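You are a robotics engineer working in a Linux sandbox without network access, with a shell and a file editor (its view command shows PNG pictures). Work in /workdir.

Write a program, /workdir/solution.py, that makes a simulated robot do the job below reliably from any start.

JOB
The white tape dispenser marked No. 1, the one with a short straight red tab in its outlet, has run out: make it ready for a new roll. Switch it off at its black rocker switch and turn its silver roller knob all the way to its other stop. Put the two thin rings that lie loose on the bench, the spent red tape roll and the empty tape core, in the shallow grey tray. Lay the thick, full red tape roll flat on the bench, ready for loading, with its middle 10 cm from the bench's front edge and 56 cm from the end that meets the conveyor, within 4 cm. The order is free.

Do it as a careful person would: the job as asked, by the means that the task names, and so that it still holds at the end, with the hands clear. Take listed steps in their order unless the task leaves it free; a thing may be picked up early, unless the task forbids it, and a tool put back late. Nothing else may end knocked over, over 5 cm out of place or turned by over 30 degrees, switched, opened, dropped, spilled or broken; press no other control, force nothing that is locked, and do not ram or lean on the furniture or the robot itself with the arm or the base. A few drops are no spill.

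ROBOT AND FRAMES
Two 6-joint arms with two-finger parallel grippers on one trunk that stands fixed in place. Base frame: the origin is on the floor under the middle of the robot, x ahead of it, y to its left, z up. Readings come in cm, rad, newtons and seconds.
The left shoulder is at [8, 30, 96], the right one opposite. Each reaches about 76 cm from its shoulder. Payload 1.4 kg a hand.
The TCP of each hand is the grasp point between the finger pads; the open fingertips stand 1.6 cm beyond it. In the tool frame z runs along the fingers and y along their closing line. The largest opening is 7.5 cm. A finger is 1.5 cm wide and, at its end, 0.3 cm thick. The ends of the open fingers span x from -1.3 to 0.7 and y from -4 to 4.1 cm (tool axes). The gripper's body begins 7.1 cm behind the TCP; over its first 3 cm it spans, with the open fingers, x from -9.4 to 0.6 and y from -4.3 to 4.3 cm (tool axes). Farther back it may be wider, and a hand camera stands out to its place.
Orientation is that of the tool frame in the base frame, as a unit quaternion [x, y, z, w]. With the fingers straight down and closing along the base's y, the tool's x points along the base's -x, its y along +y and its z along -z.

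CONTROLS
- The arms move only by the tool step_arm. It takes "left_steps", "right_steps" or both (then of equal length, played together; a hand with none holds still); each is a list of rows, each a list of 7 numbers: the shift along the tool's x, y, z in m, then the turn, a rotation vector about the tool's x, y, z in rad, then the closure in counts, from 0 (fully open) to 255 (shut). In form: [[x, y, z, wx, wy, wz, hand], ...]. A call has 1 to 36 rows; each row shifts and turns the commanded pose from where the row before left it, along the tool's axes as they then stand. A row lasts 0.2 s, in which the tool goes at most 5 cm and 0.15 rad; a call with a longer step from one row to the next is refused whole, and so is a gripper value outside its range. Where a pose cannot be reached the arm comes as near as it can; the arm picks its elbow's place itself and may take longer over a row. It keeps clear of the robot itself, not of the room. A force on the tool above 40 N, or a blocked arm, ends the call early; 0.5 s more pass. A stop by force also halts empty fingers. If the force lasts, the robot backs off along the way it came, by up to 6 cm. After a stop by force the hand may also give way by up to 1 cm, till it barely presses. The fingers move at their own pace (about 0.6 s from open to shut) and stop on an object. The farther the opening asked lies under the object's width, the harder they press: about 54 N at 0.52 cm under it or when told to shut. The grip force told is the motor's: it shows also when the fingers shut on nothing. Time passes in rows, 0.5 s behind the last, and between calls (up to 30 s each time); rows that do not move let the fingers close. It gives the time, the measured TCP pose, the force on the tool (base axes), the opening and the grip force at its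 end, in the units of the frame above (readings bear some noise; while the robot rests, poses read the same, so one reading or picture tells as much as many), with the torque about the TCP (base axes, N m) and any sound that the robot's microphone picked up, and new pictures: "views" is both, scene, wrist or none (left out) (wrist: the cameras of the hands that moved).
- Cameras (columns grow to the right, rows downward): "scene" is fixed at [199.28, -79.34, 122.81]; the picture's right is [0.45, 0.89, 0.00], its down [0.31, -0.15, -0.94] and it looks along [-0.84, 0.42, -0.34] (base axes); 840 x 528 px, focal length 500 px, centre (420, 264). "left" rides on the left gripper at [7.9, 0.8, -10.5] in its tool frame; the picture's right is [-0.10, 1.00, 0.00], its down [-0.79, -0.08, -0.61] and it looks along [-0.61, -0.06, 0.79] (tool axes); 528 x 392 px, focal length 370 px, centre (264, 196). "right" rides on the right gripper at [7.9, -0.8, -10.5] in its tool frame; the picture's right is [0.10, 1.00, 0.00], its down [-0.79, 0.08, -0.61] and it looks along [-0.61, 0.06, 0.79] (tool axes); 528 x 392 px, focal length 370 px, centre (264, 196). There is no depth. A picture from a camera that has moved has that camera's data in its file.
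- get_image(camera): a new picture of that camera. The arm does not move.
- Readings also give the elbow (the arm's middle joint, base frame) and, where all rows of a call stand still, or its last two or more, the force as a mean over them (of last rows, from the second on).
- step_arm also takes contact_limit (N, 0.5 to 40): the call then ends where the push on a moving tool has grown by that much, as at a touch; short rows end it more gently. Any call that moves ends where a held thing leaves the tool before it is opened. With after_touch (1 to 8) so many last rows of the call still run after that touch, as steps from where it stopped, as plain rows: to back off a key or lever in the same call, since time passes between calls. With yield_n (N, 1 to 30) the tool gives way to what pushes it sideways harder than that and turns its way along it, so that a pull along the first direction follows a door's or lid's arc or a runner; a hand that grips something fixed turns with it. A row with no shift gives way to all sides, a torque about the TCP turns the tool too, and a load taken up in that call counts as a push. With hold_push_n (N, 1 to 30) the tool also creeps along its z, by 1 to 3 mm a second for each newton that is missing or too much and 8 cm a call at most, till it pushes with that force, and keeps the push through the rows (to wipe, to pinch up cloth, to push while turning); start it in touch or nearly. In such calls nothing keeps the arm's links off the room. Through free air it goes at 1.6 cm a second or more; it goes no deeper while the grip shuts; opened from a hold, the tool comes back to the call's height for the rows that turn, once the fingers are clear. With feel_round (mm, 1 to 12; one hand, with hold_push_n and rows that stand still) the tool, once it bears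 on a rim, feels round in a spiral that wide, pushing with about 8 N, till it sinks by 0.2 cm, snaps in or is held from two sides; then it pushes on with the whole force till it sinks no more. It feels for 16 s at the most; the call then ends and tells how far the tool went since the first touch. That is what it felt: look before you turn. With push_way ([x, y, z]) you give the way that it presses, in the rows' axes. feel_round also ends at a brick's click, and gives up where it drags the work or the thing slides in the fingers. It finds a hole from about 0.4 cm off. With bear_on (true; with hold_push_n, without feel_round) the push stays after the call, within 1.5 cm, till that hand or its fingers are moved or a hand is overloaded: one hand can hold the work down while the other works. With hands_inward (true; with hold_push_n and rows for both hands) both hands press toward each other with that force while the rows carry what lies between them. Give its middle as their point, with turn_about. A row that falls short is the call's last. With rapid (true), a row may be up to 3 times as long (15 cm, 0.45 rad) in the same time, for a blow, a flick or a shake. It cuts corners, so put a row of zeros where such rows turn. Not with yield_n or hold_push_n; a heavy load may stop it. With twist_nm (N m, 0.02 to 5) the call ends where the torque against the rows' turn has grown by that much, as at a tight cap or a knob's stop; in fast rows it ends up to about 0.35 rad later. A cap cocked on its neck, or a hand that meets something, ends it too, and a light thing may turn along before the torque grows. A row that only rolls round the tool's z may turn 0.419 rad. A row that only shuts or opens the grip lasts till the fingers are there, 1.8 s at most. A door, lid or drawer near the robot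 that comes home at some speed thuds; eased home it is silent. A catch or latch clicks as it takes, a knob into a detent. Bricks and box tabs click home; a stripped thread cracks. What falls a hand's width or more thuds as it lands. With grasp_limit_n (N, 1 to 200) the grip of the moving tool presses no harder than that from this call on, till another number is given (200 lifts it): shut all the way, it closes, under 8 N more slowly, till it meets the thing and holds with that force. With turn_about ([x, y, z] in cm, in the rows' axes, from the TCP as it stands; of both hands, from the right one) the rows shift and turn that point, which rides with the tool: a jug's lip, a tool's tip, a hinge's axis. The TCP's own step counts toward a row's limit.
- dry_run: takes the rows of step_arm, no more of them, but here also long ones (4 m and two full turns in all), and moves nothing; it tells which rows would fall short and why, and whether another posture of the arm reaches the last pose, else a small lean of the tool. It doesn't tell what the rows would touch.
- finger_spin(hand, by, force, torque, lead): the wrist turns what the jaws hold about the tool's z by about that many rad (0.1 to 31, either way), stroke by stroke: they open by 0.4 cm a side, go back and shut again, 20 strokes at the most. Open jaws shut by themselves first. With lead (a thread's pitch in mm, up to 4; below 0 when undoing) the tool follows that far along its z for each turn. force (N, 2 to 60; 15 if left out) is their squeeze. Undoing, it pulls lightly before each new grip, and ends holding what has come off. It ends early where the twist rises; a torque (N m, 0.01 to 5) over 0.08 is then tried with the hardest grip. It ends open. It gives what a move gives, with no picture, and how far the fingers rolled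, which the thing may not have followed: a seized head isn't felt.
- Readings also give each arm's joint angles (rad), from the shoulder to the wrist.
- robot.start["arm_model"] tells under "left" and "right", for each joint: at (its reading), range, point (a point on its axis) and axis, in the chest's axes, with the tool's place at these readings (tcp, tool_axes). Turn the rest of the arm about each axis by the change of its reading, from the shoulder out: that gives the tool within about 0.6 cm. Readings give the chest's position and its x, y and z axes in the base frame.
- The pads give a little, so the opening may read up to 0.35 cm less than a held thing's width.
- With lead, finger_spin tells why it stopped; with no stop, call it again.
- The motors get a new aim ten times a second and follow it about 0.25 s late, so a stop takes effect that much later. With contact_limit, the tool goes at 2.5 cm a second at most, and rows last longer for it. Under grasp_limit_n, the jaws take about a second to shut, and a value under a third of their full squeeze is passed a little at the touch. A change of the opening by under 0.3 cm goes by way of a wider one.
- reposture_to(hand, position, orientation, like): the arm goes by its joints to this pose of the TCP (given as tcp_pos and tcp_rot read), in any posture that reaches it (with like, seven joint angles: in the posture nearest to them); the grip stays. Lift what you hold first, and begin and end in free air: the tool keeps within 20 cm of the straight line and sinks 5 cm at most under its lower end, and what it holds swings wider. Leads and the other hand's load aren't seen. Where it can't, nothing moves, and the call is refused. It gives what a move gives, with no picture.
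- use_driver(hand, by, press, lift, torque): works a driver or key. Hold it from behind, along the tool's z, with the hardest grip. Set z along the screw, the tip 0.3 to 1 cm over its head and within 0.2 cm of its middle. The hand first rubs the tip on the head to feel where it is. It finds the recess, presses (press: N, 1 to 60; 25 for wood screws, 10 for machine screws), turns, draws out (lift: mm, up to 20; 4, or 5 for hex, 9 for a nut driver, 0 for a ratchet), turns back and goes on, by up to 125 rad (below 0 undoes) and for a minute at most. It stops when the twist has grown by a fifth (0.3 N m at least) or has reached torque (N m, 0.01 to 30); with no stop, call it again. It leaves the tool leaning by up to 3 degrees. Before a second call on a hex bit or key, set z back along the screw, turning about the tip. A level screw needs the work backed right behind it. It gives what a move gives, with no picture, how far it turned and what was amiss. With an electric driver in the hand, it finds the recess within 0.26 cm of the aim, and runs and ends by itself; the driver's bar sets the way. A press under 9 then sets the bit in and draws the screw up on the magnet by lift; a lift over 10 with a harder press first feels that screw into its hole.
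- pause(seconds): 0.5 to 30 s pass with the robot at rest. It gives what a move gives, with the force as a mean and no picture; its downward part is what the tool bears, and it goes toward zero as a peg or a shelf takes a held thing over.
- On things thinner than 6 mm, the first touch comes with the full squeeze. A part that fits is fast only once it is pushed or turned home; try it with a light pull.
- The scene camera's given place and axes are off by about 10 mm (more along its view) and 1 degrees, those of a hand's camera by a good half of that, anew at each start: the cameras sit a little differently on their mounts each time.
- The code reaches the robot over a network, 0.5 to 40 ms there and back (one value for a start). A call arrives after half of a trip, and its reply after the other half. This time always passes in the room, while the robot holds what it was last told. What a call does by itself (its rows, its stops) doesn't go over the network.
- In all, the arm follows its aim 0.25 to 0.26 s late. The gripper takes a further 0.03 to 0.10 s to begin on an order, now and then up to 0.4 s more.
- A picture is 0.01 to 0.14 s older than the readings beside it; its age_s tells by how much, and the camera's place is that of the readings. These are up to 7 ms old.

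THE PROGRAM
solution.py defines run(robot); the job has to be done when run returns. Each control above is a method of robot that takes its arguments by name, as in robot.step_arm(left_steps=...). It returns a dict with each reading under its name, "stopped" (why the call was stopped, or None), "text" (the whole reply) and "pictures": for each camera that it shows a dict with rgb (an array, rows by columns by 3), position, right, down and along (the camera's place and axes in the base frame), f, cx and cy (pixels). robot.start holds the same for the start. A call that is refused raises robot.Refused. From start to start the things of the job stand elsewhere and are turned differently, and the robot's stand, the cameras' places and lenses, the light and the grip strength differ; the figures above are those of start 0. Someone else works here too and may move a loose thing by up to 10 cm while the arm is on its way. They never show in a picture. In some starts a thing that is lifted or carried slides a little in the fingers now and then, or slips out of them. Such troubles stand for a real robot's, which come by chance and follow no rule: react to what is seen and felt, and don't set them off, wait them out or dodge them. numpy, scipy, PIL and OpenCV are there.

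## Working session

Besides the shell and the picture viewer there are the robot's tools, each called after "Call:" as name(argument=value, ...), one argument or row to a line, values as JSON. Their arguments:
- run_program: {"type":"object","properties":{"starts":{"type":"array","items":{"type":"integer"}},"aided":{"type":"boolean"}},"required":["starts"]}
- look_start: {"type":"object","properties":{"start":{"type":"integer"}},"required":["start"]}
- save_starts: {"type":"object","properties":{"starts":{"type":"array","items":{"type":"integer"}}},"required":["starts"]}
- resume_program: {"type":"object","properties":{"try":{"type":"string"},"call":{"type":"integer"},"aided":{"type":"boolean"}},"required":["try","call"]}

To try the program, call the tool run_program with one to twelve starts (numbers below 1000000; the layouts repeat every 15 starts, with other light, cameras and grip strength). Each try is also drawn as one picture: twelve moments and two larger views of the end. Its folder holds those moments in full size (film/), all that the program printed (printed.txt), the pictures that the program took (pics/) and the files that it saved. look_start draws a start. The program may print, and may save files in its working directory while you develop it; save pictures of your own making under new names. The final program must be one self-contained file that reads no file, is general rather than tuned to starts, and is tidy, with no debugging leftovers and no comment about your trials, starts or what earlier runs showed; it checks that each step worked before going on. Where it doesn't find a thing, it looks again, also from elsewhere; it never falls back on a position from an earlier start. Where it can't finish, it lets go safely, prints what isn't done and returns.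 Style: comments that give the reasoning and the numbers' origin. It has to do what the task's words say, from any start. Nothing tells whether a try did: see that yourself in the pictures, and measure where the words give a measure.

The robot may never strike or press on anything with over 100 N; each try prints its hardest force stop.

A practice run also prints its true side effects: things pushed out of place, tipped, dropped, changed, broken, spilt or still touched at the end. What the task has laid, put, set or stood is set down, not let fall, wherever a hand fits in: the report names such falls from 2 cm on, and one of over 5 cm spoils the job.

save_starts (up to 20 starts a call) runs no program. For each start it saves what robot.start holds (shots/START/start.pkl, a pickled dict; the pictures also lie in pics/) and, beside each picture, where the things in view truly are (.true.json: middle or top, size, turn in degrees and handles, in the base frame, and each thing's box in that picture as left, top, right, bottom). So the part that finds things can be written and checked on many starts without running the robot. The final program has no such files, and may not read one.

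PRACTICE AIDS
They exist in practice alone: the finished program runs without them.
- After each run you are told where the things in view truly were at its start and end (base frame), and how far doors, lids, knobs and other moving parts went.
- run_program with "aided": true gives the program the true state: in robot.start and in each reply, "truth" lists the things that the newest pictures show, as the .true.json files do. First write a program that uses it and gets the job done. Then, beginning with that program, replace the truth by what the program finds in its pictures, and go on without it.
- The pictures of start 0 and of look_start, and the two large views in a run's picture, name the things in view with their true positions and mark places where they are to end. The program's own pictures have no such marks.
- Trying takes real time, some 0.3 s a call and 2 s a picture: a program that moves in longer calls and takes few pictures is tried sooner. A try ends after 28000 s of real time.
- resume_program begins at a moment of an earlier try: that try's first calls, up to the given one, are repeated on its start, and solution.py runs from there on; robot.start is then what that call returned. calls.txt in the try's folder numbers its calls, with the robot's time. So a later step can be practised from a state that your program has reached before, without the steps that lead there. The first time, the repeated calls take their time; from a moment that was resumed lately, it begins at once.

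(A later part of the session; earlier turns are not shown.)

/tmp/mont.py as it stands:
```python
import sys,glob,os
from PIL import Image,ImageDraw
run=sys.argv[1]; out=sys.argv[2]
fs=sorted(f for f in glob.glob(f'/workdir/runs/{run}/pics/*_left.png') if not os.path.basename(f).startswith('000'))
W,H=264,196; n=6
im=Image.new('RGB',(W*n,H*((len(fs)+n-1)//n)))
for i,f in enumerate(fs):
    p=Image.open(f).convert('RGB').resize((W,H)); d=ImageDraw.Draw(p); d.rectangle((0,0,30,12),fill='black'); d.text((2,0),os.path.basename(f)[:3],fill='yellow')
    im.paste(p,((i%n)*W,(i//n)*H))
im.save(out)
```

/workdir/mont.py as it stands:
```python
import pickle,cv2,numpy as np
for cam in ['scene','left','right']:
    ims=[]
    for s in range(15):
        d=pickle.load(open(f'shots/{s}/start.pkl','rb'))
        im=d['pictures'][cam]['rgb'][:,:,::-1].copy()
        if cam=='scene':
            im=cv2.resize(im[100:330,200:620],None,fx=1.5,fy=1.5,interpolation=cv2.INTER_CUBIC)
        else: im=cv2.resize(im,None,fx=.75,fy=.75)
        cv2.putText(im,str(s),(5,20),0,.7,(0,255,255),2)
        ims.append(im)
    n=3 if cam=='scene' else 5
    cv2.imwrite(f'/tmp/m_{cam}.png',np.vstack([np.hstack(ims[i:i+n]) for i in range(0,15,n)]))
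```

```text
truly, at the end (base frame, cm): first dispenser power switch middle [56.2, -21.1, 93.9], turned to -7.0 degrees (shut -7.0, open 7.0); first dispenser roller knob middle [55.8, -15.3, 94.6], turned to -70.0 degrees (shut -70.0, open 70.0); spent tape roll middle [65.9, 13.5, 79.4], turned -112.0 degrees; waste tray middle [73.4, 18.5, 80.5], turned 91.0 degrees; empty tape core middle [71.9, 21.4, 79.4], turned -77.0 degrees; tape roll middle [64.1, 0.7, 79.0], turned -96.0 degrees; bench dispenser corner top [108.0, -2.0, 78.0], turned -90.0 degrees; second dispenser roller knob middle [57.6, -29.3, 94.6], turned to 70.0 degrees (shut -70.0, open 70.0); second dispenser power switch middle [58.0, -35.1, 93.9], turned to 7.0 degrees (shut -7.0, open 7.0); tape tab middle [51.1, -15.9, 85.9], its own corners [[48.0, -15.3, 85.6], [48.3, -17.3, 85.6], [54.2, -16.5, 86.0], [53.9, -14.5, 86.0]], 100% lying open; first dispenser feed key middle [58.7, -20.7, 93.6], slid to -0.0 (shut 0.0, open 0.2); second dispenser feed key middle [60.5, -34.7, 93.6], slid to -0.0 (shut 0.0, open 0.2); short tape strip middle [52.5, -29.9, 78.8], its own corners [[60.5, -27.9, 74.6], [60.7, -29.9, 74.6], [56.0, -30.5, 86.0], [55.8, -28.5, 86.0]], 56% lying open; first dispenser tab length key middle [60.6, -20.5, 93.6], slid to -0.0 (shut 0.0, open 0.2); second dispenser tab length key middle [62.4, -34.5, 93.6], slid to -0.0 (shut 0.0, open 0.2); first dispenser short length key middle [62.5, -20.2, 93.6], slid to -0.0 (shut 0.0, open 0.2)
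truly, parts that move: first dispenser roller knob turns from -70 (shut) to 70 (open) degrees: 70 at the start, -70 to 70 on the way, -70 at the end; second dispenser roller knob turns from -70 (shut) to 70 (open) degrees: 70 at the start, 70 to 70 on the way, 70 at the end; second dispenser mode switch turns from -7 (shut) to 7 (open) degrees: -7 at the start, -7 to -7 on the way, -7 at the end; first dispenser mode switch turns from -7 (shut) to 7 (open) degrees: -7 at the start, -7 to -7 on the way, -7 at the end; first dispenser power switch turns from -7 (shut) to 7 (open) degrees: 7 at the start, -7 to 7 on the way, -7 at the end; second dispenser power switch turns from -7 (shut) to 7 (open) degrees: 7 at the start, 7 to 7 on the way, 7 at the end; first dispenser feed key slides from 0 (shut) to 2 (open) mm: -0 at the start, -0 to -0 on the way, -0 at the end; second dispenser feed key slides from 0 (shut) to 2 (open) mm: -0 at the start, -0 to -0 on the way, -0 at the end

start 309: the program ran to its end; ended at 302 s after 188 calls; force stops 0; side effects: none; picture: runs/033_start309/film.png
truly, at the start (base frame, cm): first dispenser power switch middle [51.2, -21.1, 93.9], turned to 7.0 degrees (shut -7.0, open 7.0); first dispenser roller knob middle [50.8, -15.3, 94.6], turned to 70.0 degrees (shut -70.0, open 70.0); spent tape roll middle [53.1, 0.8, 79.0], turned 77.0 degrees; waste tray middle [65.0, 19.0, 80.5], turned -90.0 degrees; empty tape core middle [65.0, 1.0, 79.0], turned -90.0 degrees; tape roll middle [58.4, 41.3, 79.0], turned 84.0 degrees; bench dispenser corner top [103.0, -2.0, 78.0], turned -90.0 degrees; short tape strip middle [47.5, -29.9, 78.8], its own corners [[55.5, -27.9, 74.6], [55.7, -29.9, 74.6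], [51.0, -30.5, 86.0], [50.8, -28.5, 86.0]], 56% lying open; second dispenser roller knob middle [52.6, -29.3, 94.6], turned to 70.0 degrees (shut -70.0, open 70.0); tape scrap middle [49.1, -50.6, 78.0], its own corners [[47.2, -49.7, 78.3], [47.1, -51.3, 78.2], [51.1, -51.4, 78.0], [51.2, -49.8, 78.0]], 100% lying open; second tape dispenser middle [60.1, -29.9, 85.7], turned -82.0 degrees; first tape dispenser middle [58.3, -15.9, 85.7], turned -82.0 degrees; tape scrap middle [60.7, -47.3, 78.1], its own corners [[57.3, -45.3, 78.0], [56.7, -47.4, 78.0], [64.1, -49.3, 78.0], [64.6, -47.2, 78.0]], 100% lying open; first dispenser mode switch middle [64.8, -19.3, 93.9], turned to -7.0 degrees (shut -7.0, open 7.0); second dispenser mode switch middle [66.6, -33.3, 93.9], turned to -7.0 degrees (shut -7.0, open 7.0); second dispenser reel hub middle [68.3, -27.8, 91.0], turned to 0.1 degrees (shut 0.0, open 360.0)
truly, at the end (base frame, cm): first dispenser power switch middle [51.2, -21.1, 93.9], turned to -7.0 degrees (shut -7.0, open 7.0); first dispenser roller knob middle [50.8, -15.3, 94.6], turned to -70.0 degrees (shut -70.0, open 70.0); spent tape roll middle [61.4, 18.1, 79.4], turned 160.0 degrees; waste tray middle [65.5, 18.7, 80.5], turned -89.0 degrees; empty tape core middle [70.9, 18.3, 79.4], turned -55.0 degrees; tape roll middle [59.1, 0.7, 79.0], turned 20.0 degrees; bench dispenser corner top [103.0, -2.0, 78.0], turned -90.0 degrees; second dispenser roller knob middle [52.6, -29.3, 94.6], turned to 70.0 degrees (shut -70.0, open 70.0); second dispenser power switch middle [53.0, -35.1, 93.9], turned to 7.0 degrees (shut -7.0, open 7.0); tape tab middle [46.1, -15.9, 85.9], its own corners [[43.0, -15.3, 85.6], [43.3, -17.3, 85.6], [49.2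, -16.5, 86.0], [48.9, -14.5, 86.0]], 100% lying open; first dispenser feed key middle [53.7, -20.7, 93.6], slid to -0.0 (shut 0.0, open 0.2); second dispenser feed key middle [55.5, -34.7, 93.6], slid to -0.0 (shut 0.0, open 0.2); first dispenser tab length key middle [55.6, -20.5, 93.6], slid to -0.0 (shut 0.0, open 0.2); short tape strip middle [47.5, -29.9, 78.8], its own corners [[55.5, -27.9, 74.6], [55.7, -29.9, 74.6], [51.0, -30.5, 86.0], [50.8, -28.5, 86.0]], 56% lying open; second dispenser tab length key middle [57.4, -34.5, 93.6], slid to -0.0 (shut 0.0, open 0.2); first dispenser short length key middle [57.5, -20.2, 93.6], slid to -0.0 (shut 0.0, open 0.2)
truly, parts that move: first dispenser power switch turns from -7 (shut) to 7 (open) degrees: 7 at the start, -7 to 7 on the way, -7 at the end; first dispenser roller knob turns from -70 (shut) to 70 (open) degrees: 70 at the start, -70 to 70 on the way, -70 at the end; second dispenser roller knob turns from -70 (shut) to 70 (open) degrees: 70 at the start, 70 to 70 on the way, 70 at the end; first dispenser mode switch turns from -7 (shut) to 7 (open) degrees: -7 at the start, -7 to -7 on the way, -7 at the end; second dispenser mode switch turns from -7 (shut) to 7 (open) degrees: -7 at the start, -7 to -7 on the way, -7 at the end; second dispenser reel hub turns from 0 (shut) to 360 (open) degrees: 0.1 at the start, 0.1 to 0.1 on the way, 0.1 at the end; second dispenser power switch turns from -7 (shut) to 7 (open) degrees: 7 at the start, 7 to 7 on the way, 7 at the end; second dispenser feed key slides from 0 (shut) to 2 (open) mm: -0 at the start, -0 to -0 on the way, -0 at the end

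start 310: the program ran to its end; ended at 371 s after 229 calls; force stops 0; side effects: none; picture: runs/033_start310/film.png
truly, at the start (base frame, cm): first dispenser power switch middle [56.2, -31.1, 93.9], turned to 7.0 degrees (shut -7.0, open 7.0); first dispenser roller knob middle [55.8, -25.3, 94.6], turned to 70.0 degrees (shut -70.0, open 70.0); spent tape roll middle [59.2, -10.7, 79.0], turned 179.0 degrees; waste tray middle [70.0, 9.0, 80.5], turned -90.0 degrees; empty tape core middle [70.4, -8.1, 79.0], turned -78.0 degrees; tape roll middle [63.2, 32.7, 79.0], turned -180.0 degrees; tape tab middle [51.1, -25.9, 85.9], its own corners [[48.0, -25.3, 85.6], [48.3, -27.3, 85.6], [54.2, -26.5, 86.0], [53.9, -24.5, 86.0]], 100% lying open; short tape strip middle [52.5, -39.9, 78.8], its own corners [[60.5, -37.9, 74.6], [60.7, -39.9, 74.6], [56.0, -40.5, 86.0], [55.8, -38.5, 86.0]], 56% lying open; second dispenser roller knob middle [57.6, -39.3, 94.6], turned to 70.0 degrees (shut -70.0, open 70.0); second dispenser power switch middle [58.0, -45.1, 93.9], turned to 7.0 degrees (shut -7.0, open 7.0); first tape dispenser middle [63.3, -25.9, 85.7], turned -82.0 degrees; tape scrap middle [55.5, -49.9, 78.0], its own corners [[53.3, -48.5, 78.1], [52.9, -50.2, 78.1], [57.7, -51.3, 78.0], [58.1, -49.5, 78.0]], 100% lying open; second tape dispenser middle [65.1, -39.9, 85.7], turned -82.0 degrees; first dispenser mode switch middle [69.8, -29.3, 93.9], turned to -7.0 degrees (shut -7.0, open 7.0); first dispenser reel hub middle [71.5, -23.8, 91.0], turned to 0.0 degrees (shut 0.0, open 360.0); second dispenser reel hub middle [73.3, -37.8, 91.0], turned to 0.1 degrees (shut 0.0, open 360.0)
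truly, at the end (base frame, cm): first dispenser power switch middle [56.2, -31.1, 93.9], turned to -7.0 degrees (shut -7.0, open 7.0); first dispenser roller knob middle [55.7, -25.3, 94.6], turned to -70.0 degrees (shut -70.0, open 70.0); spent tape roll middle [69.3, 13.5, 79.4], turned -173.0 degrees; waste tray middle [70.4, 9.0, 80.5], turned -90.0 degrees; empty tape core middle [64.5, 5.6, 79.4], turned -129.0 degrees; tape roll middle [64.5, -7.9, 79.0], turned 115.0 degrees; tape tab middle [51.1, -25.9, 85.9], its own corners [[48.0, -25.3, 85.6], [48.3, -27.3, 85.6], [54.2, -26.5, 86.0], [53.9, -24.5, 86.0]], 100% lying open; second dispenser roller knob middle [57.6, -39.3, 94.6], turned to 70.0 degrees (shut -70.0, open 70.0); first dispenser feed key middle [58.7, -30.7, 93.6], slid to -0.0 (shut 0.0, open 0.2); first dispenser tab length key middle [60.6, -30.5, 93.6], slid to -0.0 (shut 0.0, open 0.2); second dispenser power switch middle [58.0, -45.1, 93.9], turned to 7.0 degrees (shut -7.0, open 7.0); first dispenser short length key middle [62.5, -30.2, 93.6], slid to -0.0 (shut 0.0, open 0.2); short tape strip middle [52.5, -39.9, 78.8], its own corners [[60.5, -37.9, 74.6], [60.7, -39.9, 74.6], [56.0, -40.5, 86.0], [55.8, -38.5, 86.0]], 56% lying open; second dispenser feed key middle [60.5, -44.7, 93.6], slid to -0.0 (shut 0.0, open 0.2); first dispenser long length key middle [64.3, -30.0, 93.6], slid to -0.0 (shut 0.0, open 0.2); second dispenser tab length key middle [62.4, -44.5, 93.6], slid to -0.0 (shut 0.0, open 0.2)
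truly, parts that move: first dispenser power switch turns from -7 (shut) to 7 (open) degrees: 7 at the start, -7 to 7 on the way, -7 at the end; first dispenser roller knob turns from -70 (shut) to 70 (open) degrees: 70 at the start, -70 to 70 on the way, -70 at the end; second dispenser roller knob turns from -70 (shut) to 70 (open) degrees: 70 at the start, 70 to 70 on the way, 70 at the end; second dispenser power switch turns from -7 (shut) to 7 (open) degrees: 7 at the start, 7 to 7 on the way, 7 at the end; first dispenser mode switch turns from -7 (shut) to 7 (open) degrees: -7 at the start, -7 to -7 on the way, -7 at the end; first dispenser reel hub turns from 0 (shut) to 360 (open) degrees: 0 at the start, 0 to 0 on the way, 0 at the end; second dispenser reel hub turns from 0 (shut) to 360 (open) degrees: 0.1 at the start, 0.1 to 0.1 on the way, 0.1 at the end; first dispenser feed key slides from 0 (shut) to 2 (open) mm: -0 at the start, -0 to -0 on the way, -0 at the end

start 311: the program ran to its end; ended at 308 s after 188 calls; force stops 0; side effects: none; picture: runs/033_start311/film.png
truly, at the start (base frame, cm): first dispenser roller knob middle [45.8, -25.3, 94.6], turned to 70.0 degrees (shut -70.0, open 70.0); spent tape roll middle [49.8, -9.5, 79.0], turned -8.0 degrees; waste tray middle [60.0, 9.0, 80.5], turned -90.0 degrees; empty tape core middle [60.0, -9.0, 79.0], turned -90.0 degrees; tape roll middle [52.3, 26.9, 79.0], turned 86.0 degrees; bench dispenser corner top [98.0, -12.0, 78.0], turned -90.0 degrees; tape tab middle [41.1, -25.9, 85.9], its own corners [[38.0, -25.3, 85.6], [38.3, -27.3, 85.6], [44.2, -26.5, 86.0], [43.9, -24.5, 86.0]], 100% lying open; short tape strip middle [42.5, -39.9, 78.8],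 its own corners [[50.5, -37.9, 74.6], [50.7, -39.9, 74.6], [46.0, -40.5, 86.0], [45.8, -38.5, 86.0]], 56% lying open; second dispenser roller knob middle [47.6, -39.3, 94.6], turned to 70.0 degrees (shut -70.0, open 70.0); first tape dispenser middle [53.3, -25.9, 85.7], turned -82.0 degrees; tape scrap middle [45.5, -49.9, 78.0], its own corners [[43.3, -48.5, 78.1], [42.9, -50.2, 78.1], [47.7, -51.3, 78.0], [48.1, -49.5, 78.0]], 100% lying open; second tape dispenser middle [55.1, -39.9, 85.7], turned -82.0 degrees; first dispenser mode switch middle [59.8, -29.3, 93.9], turned to -7.0 degrees (shut -7.0, open 7.0); first dispenser reel hub middle [61.5, -23.8, 91.0], turned to 0.0 degrees (shut 0.0, open 360.0); cable clip box middle [71.5, 30.4, 86.4], turned -89.0 degrees; cable clip box middle [71.5, 30.6, 83.2], turned -91.0 degrees
truly, at the end (base frame, cm): first dispenser power switch middle [46.2, -31.1, 93.9], turned to -7.0 degrees (shut -7.0, open 7.0); first dispenser roller knob middle [45.8, -25.3, 94.6], turned to -69.9 degrees (shut -70.0, open 70.0); spent tape roll middle [55.0, 8.7, 79.4], turned 31.0 degrees; waste tray middle [59.9, 9.1, 80.5], turned -90.0 degrees; empty tape core middle [64.0, 9.4, 79.4], turned -45.0 degrees; tape roll middle [53.7, -9.7, 79.0], turned 84.0 degrees; bench dispenser corner top [98.0, -12.0, 78.0], turned -90.0 degrees; tape tab middle [41.1, -25.9, 85.9], its own corners [[38.0, -25.3, 85.6], [38.3, -27.3, 85.6], [44.2, -26.5, 86.0], [43.9, -24.5, 86.0]], 100% lying open; first dispenser feed key middle [48.7, -30.7, 93.6], slid to -0.0 (shut 0.0, open 0.2); second dispenser roller knob middle [47.6, -39.3, 94.6], turned to 70.0 degrees (shut -70.0, open 70.0); first dispenser tab length key middle [50.6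, -30.5, 93.6], slid to -0.0 (shut 0.0, open 0.2); first dispenser short length key middle [52.5, -30.2, 93.6], slid to -0.0 (shut 0.0, open 0.2); second dispenser power switch middle [48.0, -45.1, 93.9], turned to 7.0 degrees (shut -7.0, open 7.0); first dispenser long length key middle [54.4, -30.0, 93.6], slid to -0.0 (shut 0.0, open 0.2); short tape strip middle [42.5, -39.9, 78.8], its own corners [[50.5, -37.9, 74.6], [50.7, -39.9, 74.6], [46.0, -40.5, 86.0], [45.8, -38.5, 86.0]], 56% lying open; first tape dispenser middle [53.3, -25.9, 85.7], turned -82.0 degrees
truly, parts that move: first dispenser roller knob turns from -70 (shut) to 70 (open) degrees: 70 at the start, -70 to 70 on the way, -69.9 at the end; second dispenser roller knob turns from -70 (shut) to 70 (open) degrees: 70 at the start, 70 to 70 on the way, 70 at the end; first dispenser mode switch turns from -7 (shut) to 7 (open) degrees: -7 at the start, -7 to -7 on the way, -7 at the end; first dispenser reel hub turns from 0 (shut) to 360 (open) degrees: 0 at the start, 0 to 0 on the way, 0 at the end; first dispenser power switch turns from -7 (shut) to 7 (open) degrees: 7 at the start, -7 to 7 on the way, -7 at the end; first dispenser feed key slides from 0 (shut) to 2 (open) mm: -0 at the start, -0 to -0 on the way, -0 at the end; first dispenser tab length key slides from 0 (shut) to 2 (open) mm: -0 at the start, -0 to -0 on the way, -0 at the end; second dispenser power switch turns from -7 (shut) to 7 (open) degrees: 7 at the start, 7 to 7 on the way, 7 at the end

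start 312: the program ran to its end; ended at 335 s after 199 calls; force stops 0; side effects: none; picture: runs/033_start312/film.png
truly, at the start (base frame, cm): first dispenser roller knob middle [50.8, -20.3, 94.6], turned to 70.0 degrees (shut -70.0, open 70.0); spent tape roll middle [54.5, -4.0, 79.0], turned -90.0 degrees; waste tray middle [65.0, 14.0, 80.5], turned -90.0 degrees; empty tape core middle [64.8, -1.8, 79.0], turned 4.0 degrees; tape roll middle [58.8, 34.2, 79.0], turned 94.0 degrees; bench dispenser corner top [103.0, -7.0, 78.0], turned -90.0 degrees; short tape strip middle [47.5, -34.9, 78.8], its own corners [[55.5, -32.9, 74.6], [55.7, -34.9, 74.6], [51.0, -35.5, 86.0], [50.8, -33.5, 86.0]], 56% lying open; second dispenser roller knob middle [52.6, -34.3, 94.6], turned to 70.0 degrees (shut -70.0, open 70.0); tape scrap middle [50.5, -44.9, 78.0], its own corners [[48.3, -43.5, 78.1], [47.9, -45.2, 78.1], [52.7, -46.3, 78.0], [53.1, -44.5, 78.0]], 100% lying open; first tape dispenser middle [58.3, -20.9, 85.7], turned -82.0 degrees; second tape dispenser middle [60.1, -34.9, 85.7], turned -82.0 degrees; first dispenser mode switch middle [64.8, -24.3, 93.9], turned to -7.0 degrees (shut -7.0, open 7.0); second dispenser mode switch middle [66.6, -38.3, 93.9], turned to -7.0 degrees (shut -7.0, open 7.0); cable clip box middle [76.5, 35.4, 86.4], turned -89.0 degrees; cable clip box middle [76.5, 35.6, 83.2], turned -91.0 degrees; first dispenser reel hub middle [66.5, -18.8, 91.0], turned to 0.0 degrees (shut 0.0, open 360.0)
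truly, at the end (base frame, cm): first dispenser power switch middle [51.2, -26.1, 93.9], turned to -7.0 degrees (shut -7.0, open 7.0); first dispenser roller knob middle [50.8, -20.3, 94.6], turned to -70.0 degrees (shut -70.0, open 70.0); spent tape roll middle [61.8, 13.4, 79.4], turned -42.0 degrees; waste tray middle [65.9, 13.4, 80.5], turned -89.0 degrees; empty tape core middle [71.8, 16.9, 79.4], turned 15.0 degrees; tape roll middle [59.6, -3.5, 79.0], turned 99.0 degrees; bench dispenser corner top [103.0, -7.0, 78.0], turned -90.0 degrees; second dispenser roller knob middle [52.6, -34.3, 94.6], turned to 70.0 degrees (shut -70.0, open 70.0); tape tab middle [46.1, -20.9, 85.9], its own corners [[43.0, -20.3, 85.6], [43.3, -22.3, 85.6], [49.2, -21.5, 86.0], [48.9, -19.5, 86.0]], 100% lying open; first dispenser feed key middle [53.7, -25.7, 93.6], slid to -0.0 (shut 0.0, open 0.2); second dispenser power switch middle [53.0, -40.1, 93.9], turned to 7.0 degrees (shut -7.0, open 7.0); first dispenser tab length key middle [55.6, -25.5, 93.6], slid to -0.0 (shut 0.0, open 0.2); second dispenser feed key middle [55.5, -39.7, 93.6], slid to -0.0 (shut 0.0, open 0.2); first dispenser short length key middle [57.5, -25.2, 93.6], slid to -0.0 (shut 0.0, open 0.2); short tape strip middle [47.5, -34.9, 78.8], its own corners [[55.5, -32.9, 74.6], [55.7, -34.9, 74.6], [51.0, -35.5, 86.0], [50.8, -33.5, 86.0]], 56% lying open; second dispenser tab length key middle [57.4, -39.5, 93.6], slid to -0.0 (shut 0.0, open 0.2)
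truly, parts that move: first dispenser roller knob turns from -70 (shut) to 70 (open) degrees: 70 at the start, -70 to 70 on the way, -70 at the end; second dispenser roller knob turns from -70 (shut) to 70 (open) degrees: 70 at the start, 70 to 70 on the way, 70 at the end; first dispenser mode switch turns from -7 (shut) to 7 (open) degrees: -7 at the start, -7 to -7 on the way, -7 at the end; second dispenser mode switch turns from -7 (shut) to 7 (open) degrees: -7 at the start, -7 to -7 on the way, -7 at the end; first dispenser reel hub turns from 0 (shut) to 360 (open) degrees: 0 at the start, 0 to 0 on the way, 0 at the end; first dispenser power switch turns from -7 (shut) to 7 (open) degrees: 7 at the start, -7 to 7 on the way, -7 at the end; first dispenser feed key slides from 0 (shut) to 2 (open) mm: -0 at the start, -0 to -0 on the way, -0 at the end; second dispenser power switch turns from -7 (shut) to 7 (open) degrees: 7 at the start, 7 to 7 on the way, 7 at the end
```

```bash
cd /workdir && wc -c runs/033_start3*/printed.txt && md5sum solution.py runs/033_start303/solution.py && python /tmp/mont.py 033_start312 /tmp/m_312.png
```

```text
0 runs/033_start303/printed.txt
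0 runs/033_start304/printed.txt
0 runs/033_start305/printed.txt
0 runs/033_start306/printed.txt
0 runs/033_start307/printed.txt
0 runs/033_start308/printed.txt
0 runs/033_start309/printed.txt
0 runs/033_start310/printed.txt
0 runs/033_start311/printed.txt
0 runs/033_start312/printed.txt
0 total
3a0023a70d99488b4b8875a581970e1e  solution.py
3a0023a70d99488b4b8875a581970e1e  runs/033_start303/solution.py
```

View /tmp/m_312.png

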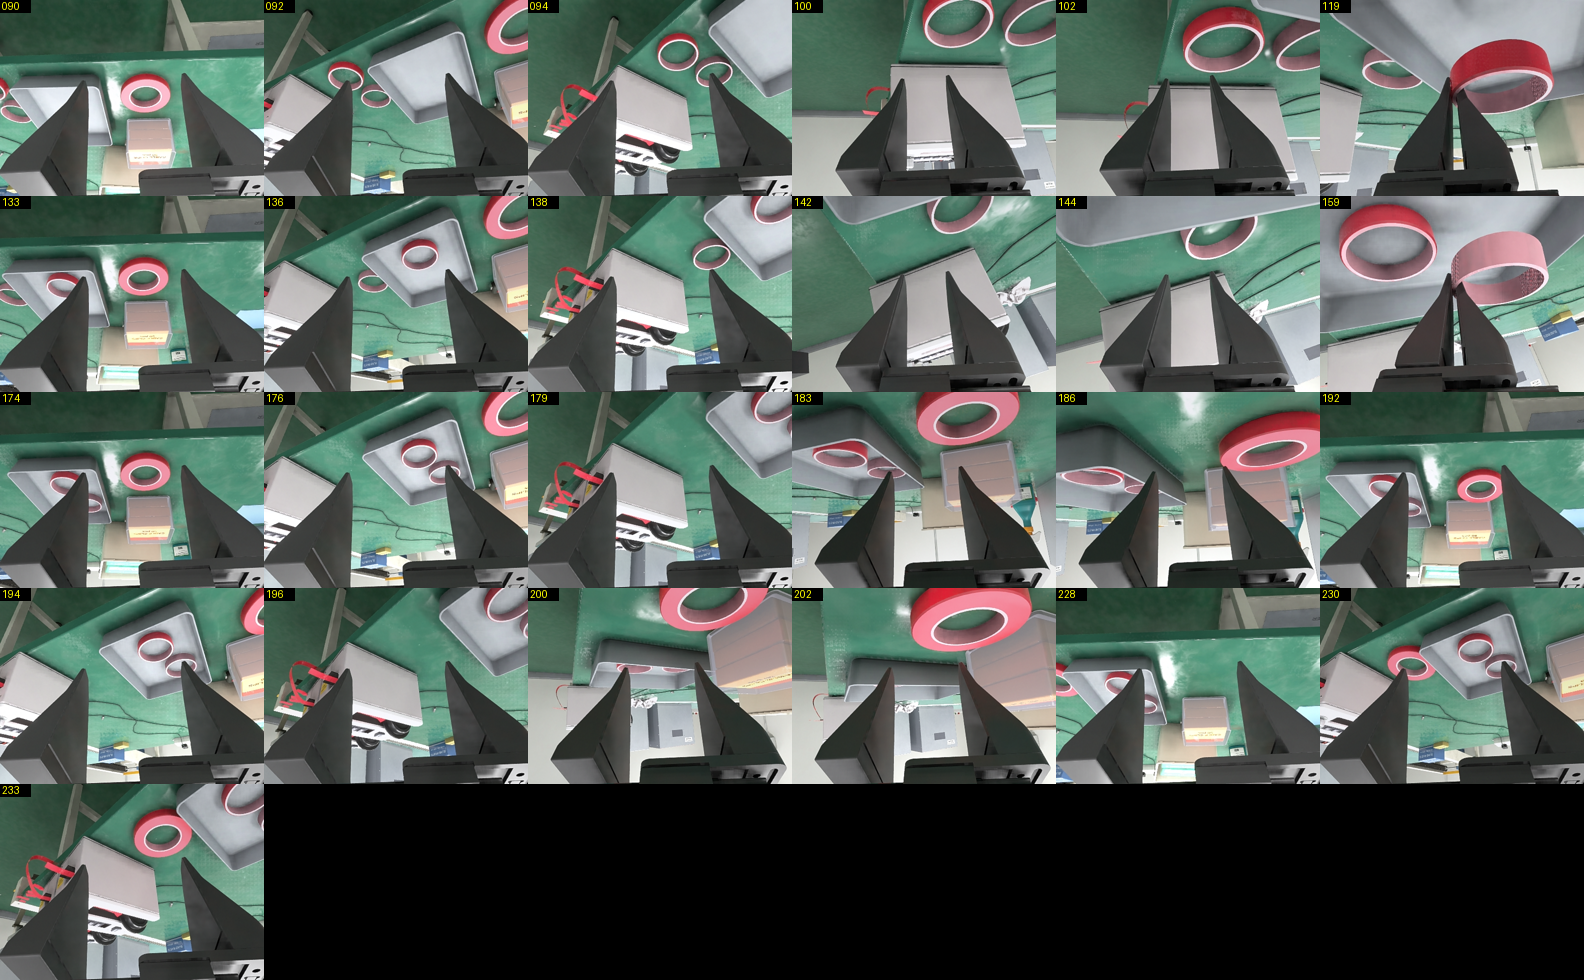

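View /workdir/runs/033_start310/film.png

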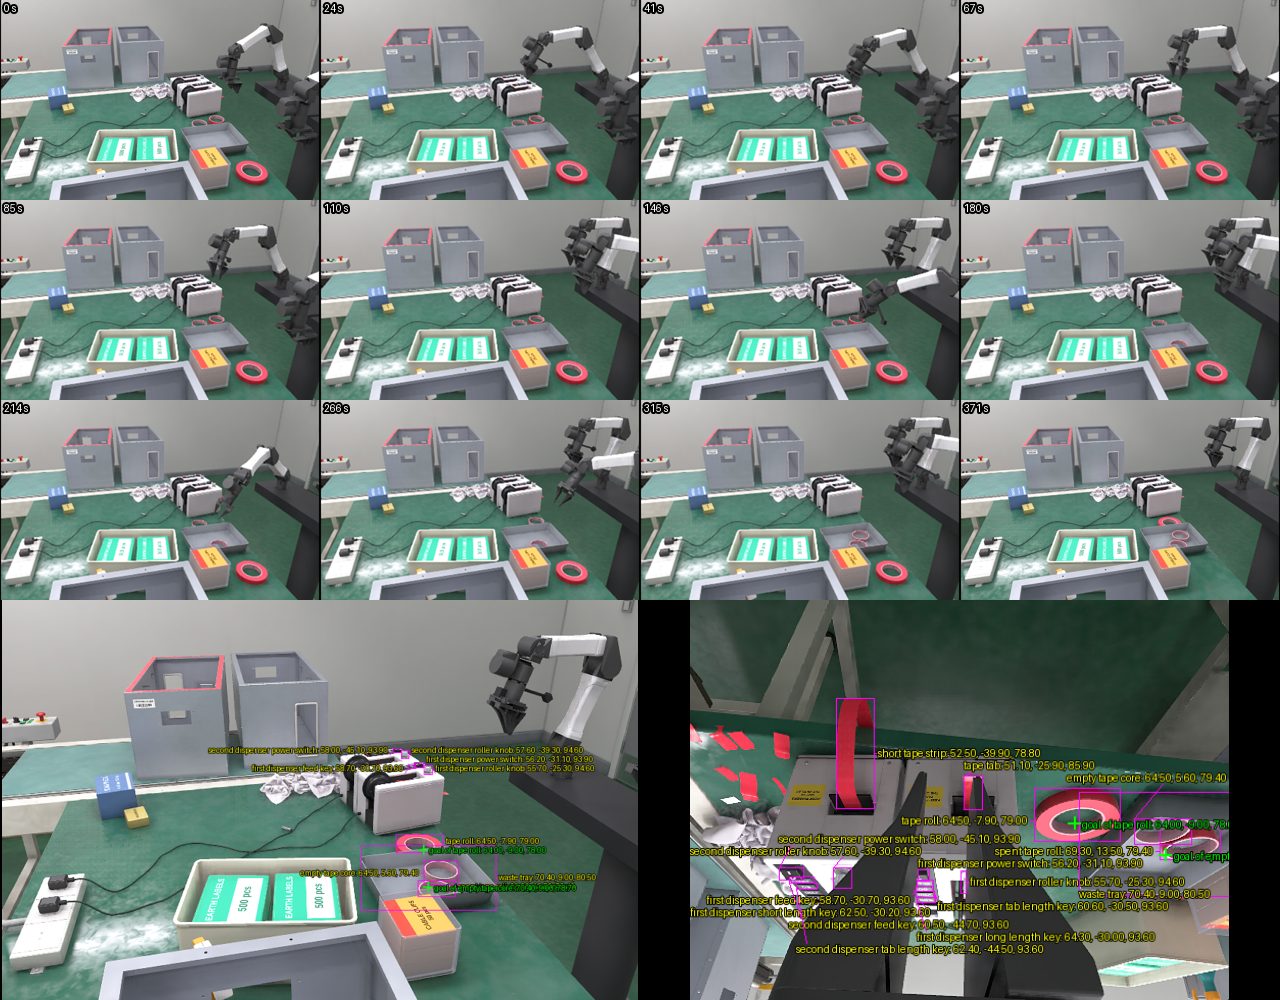

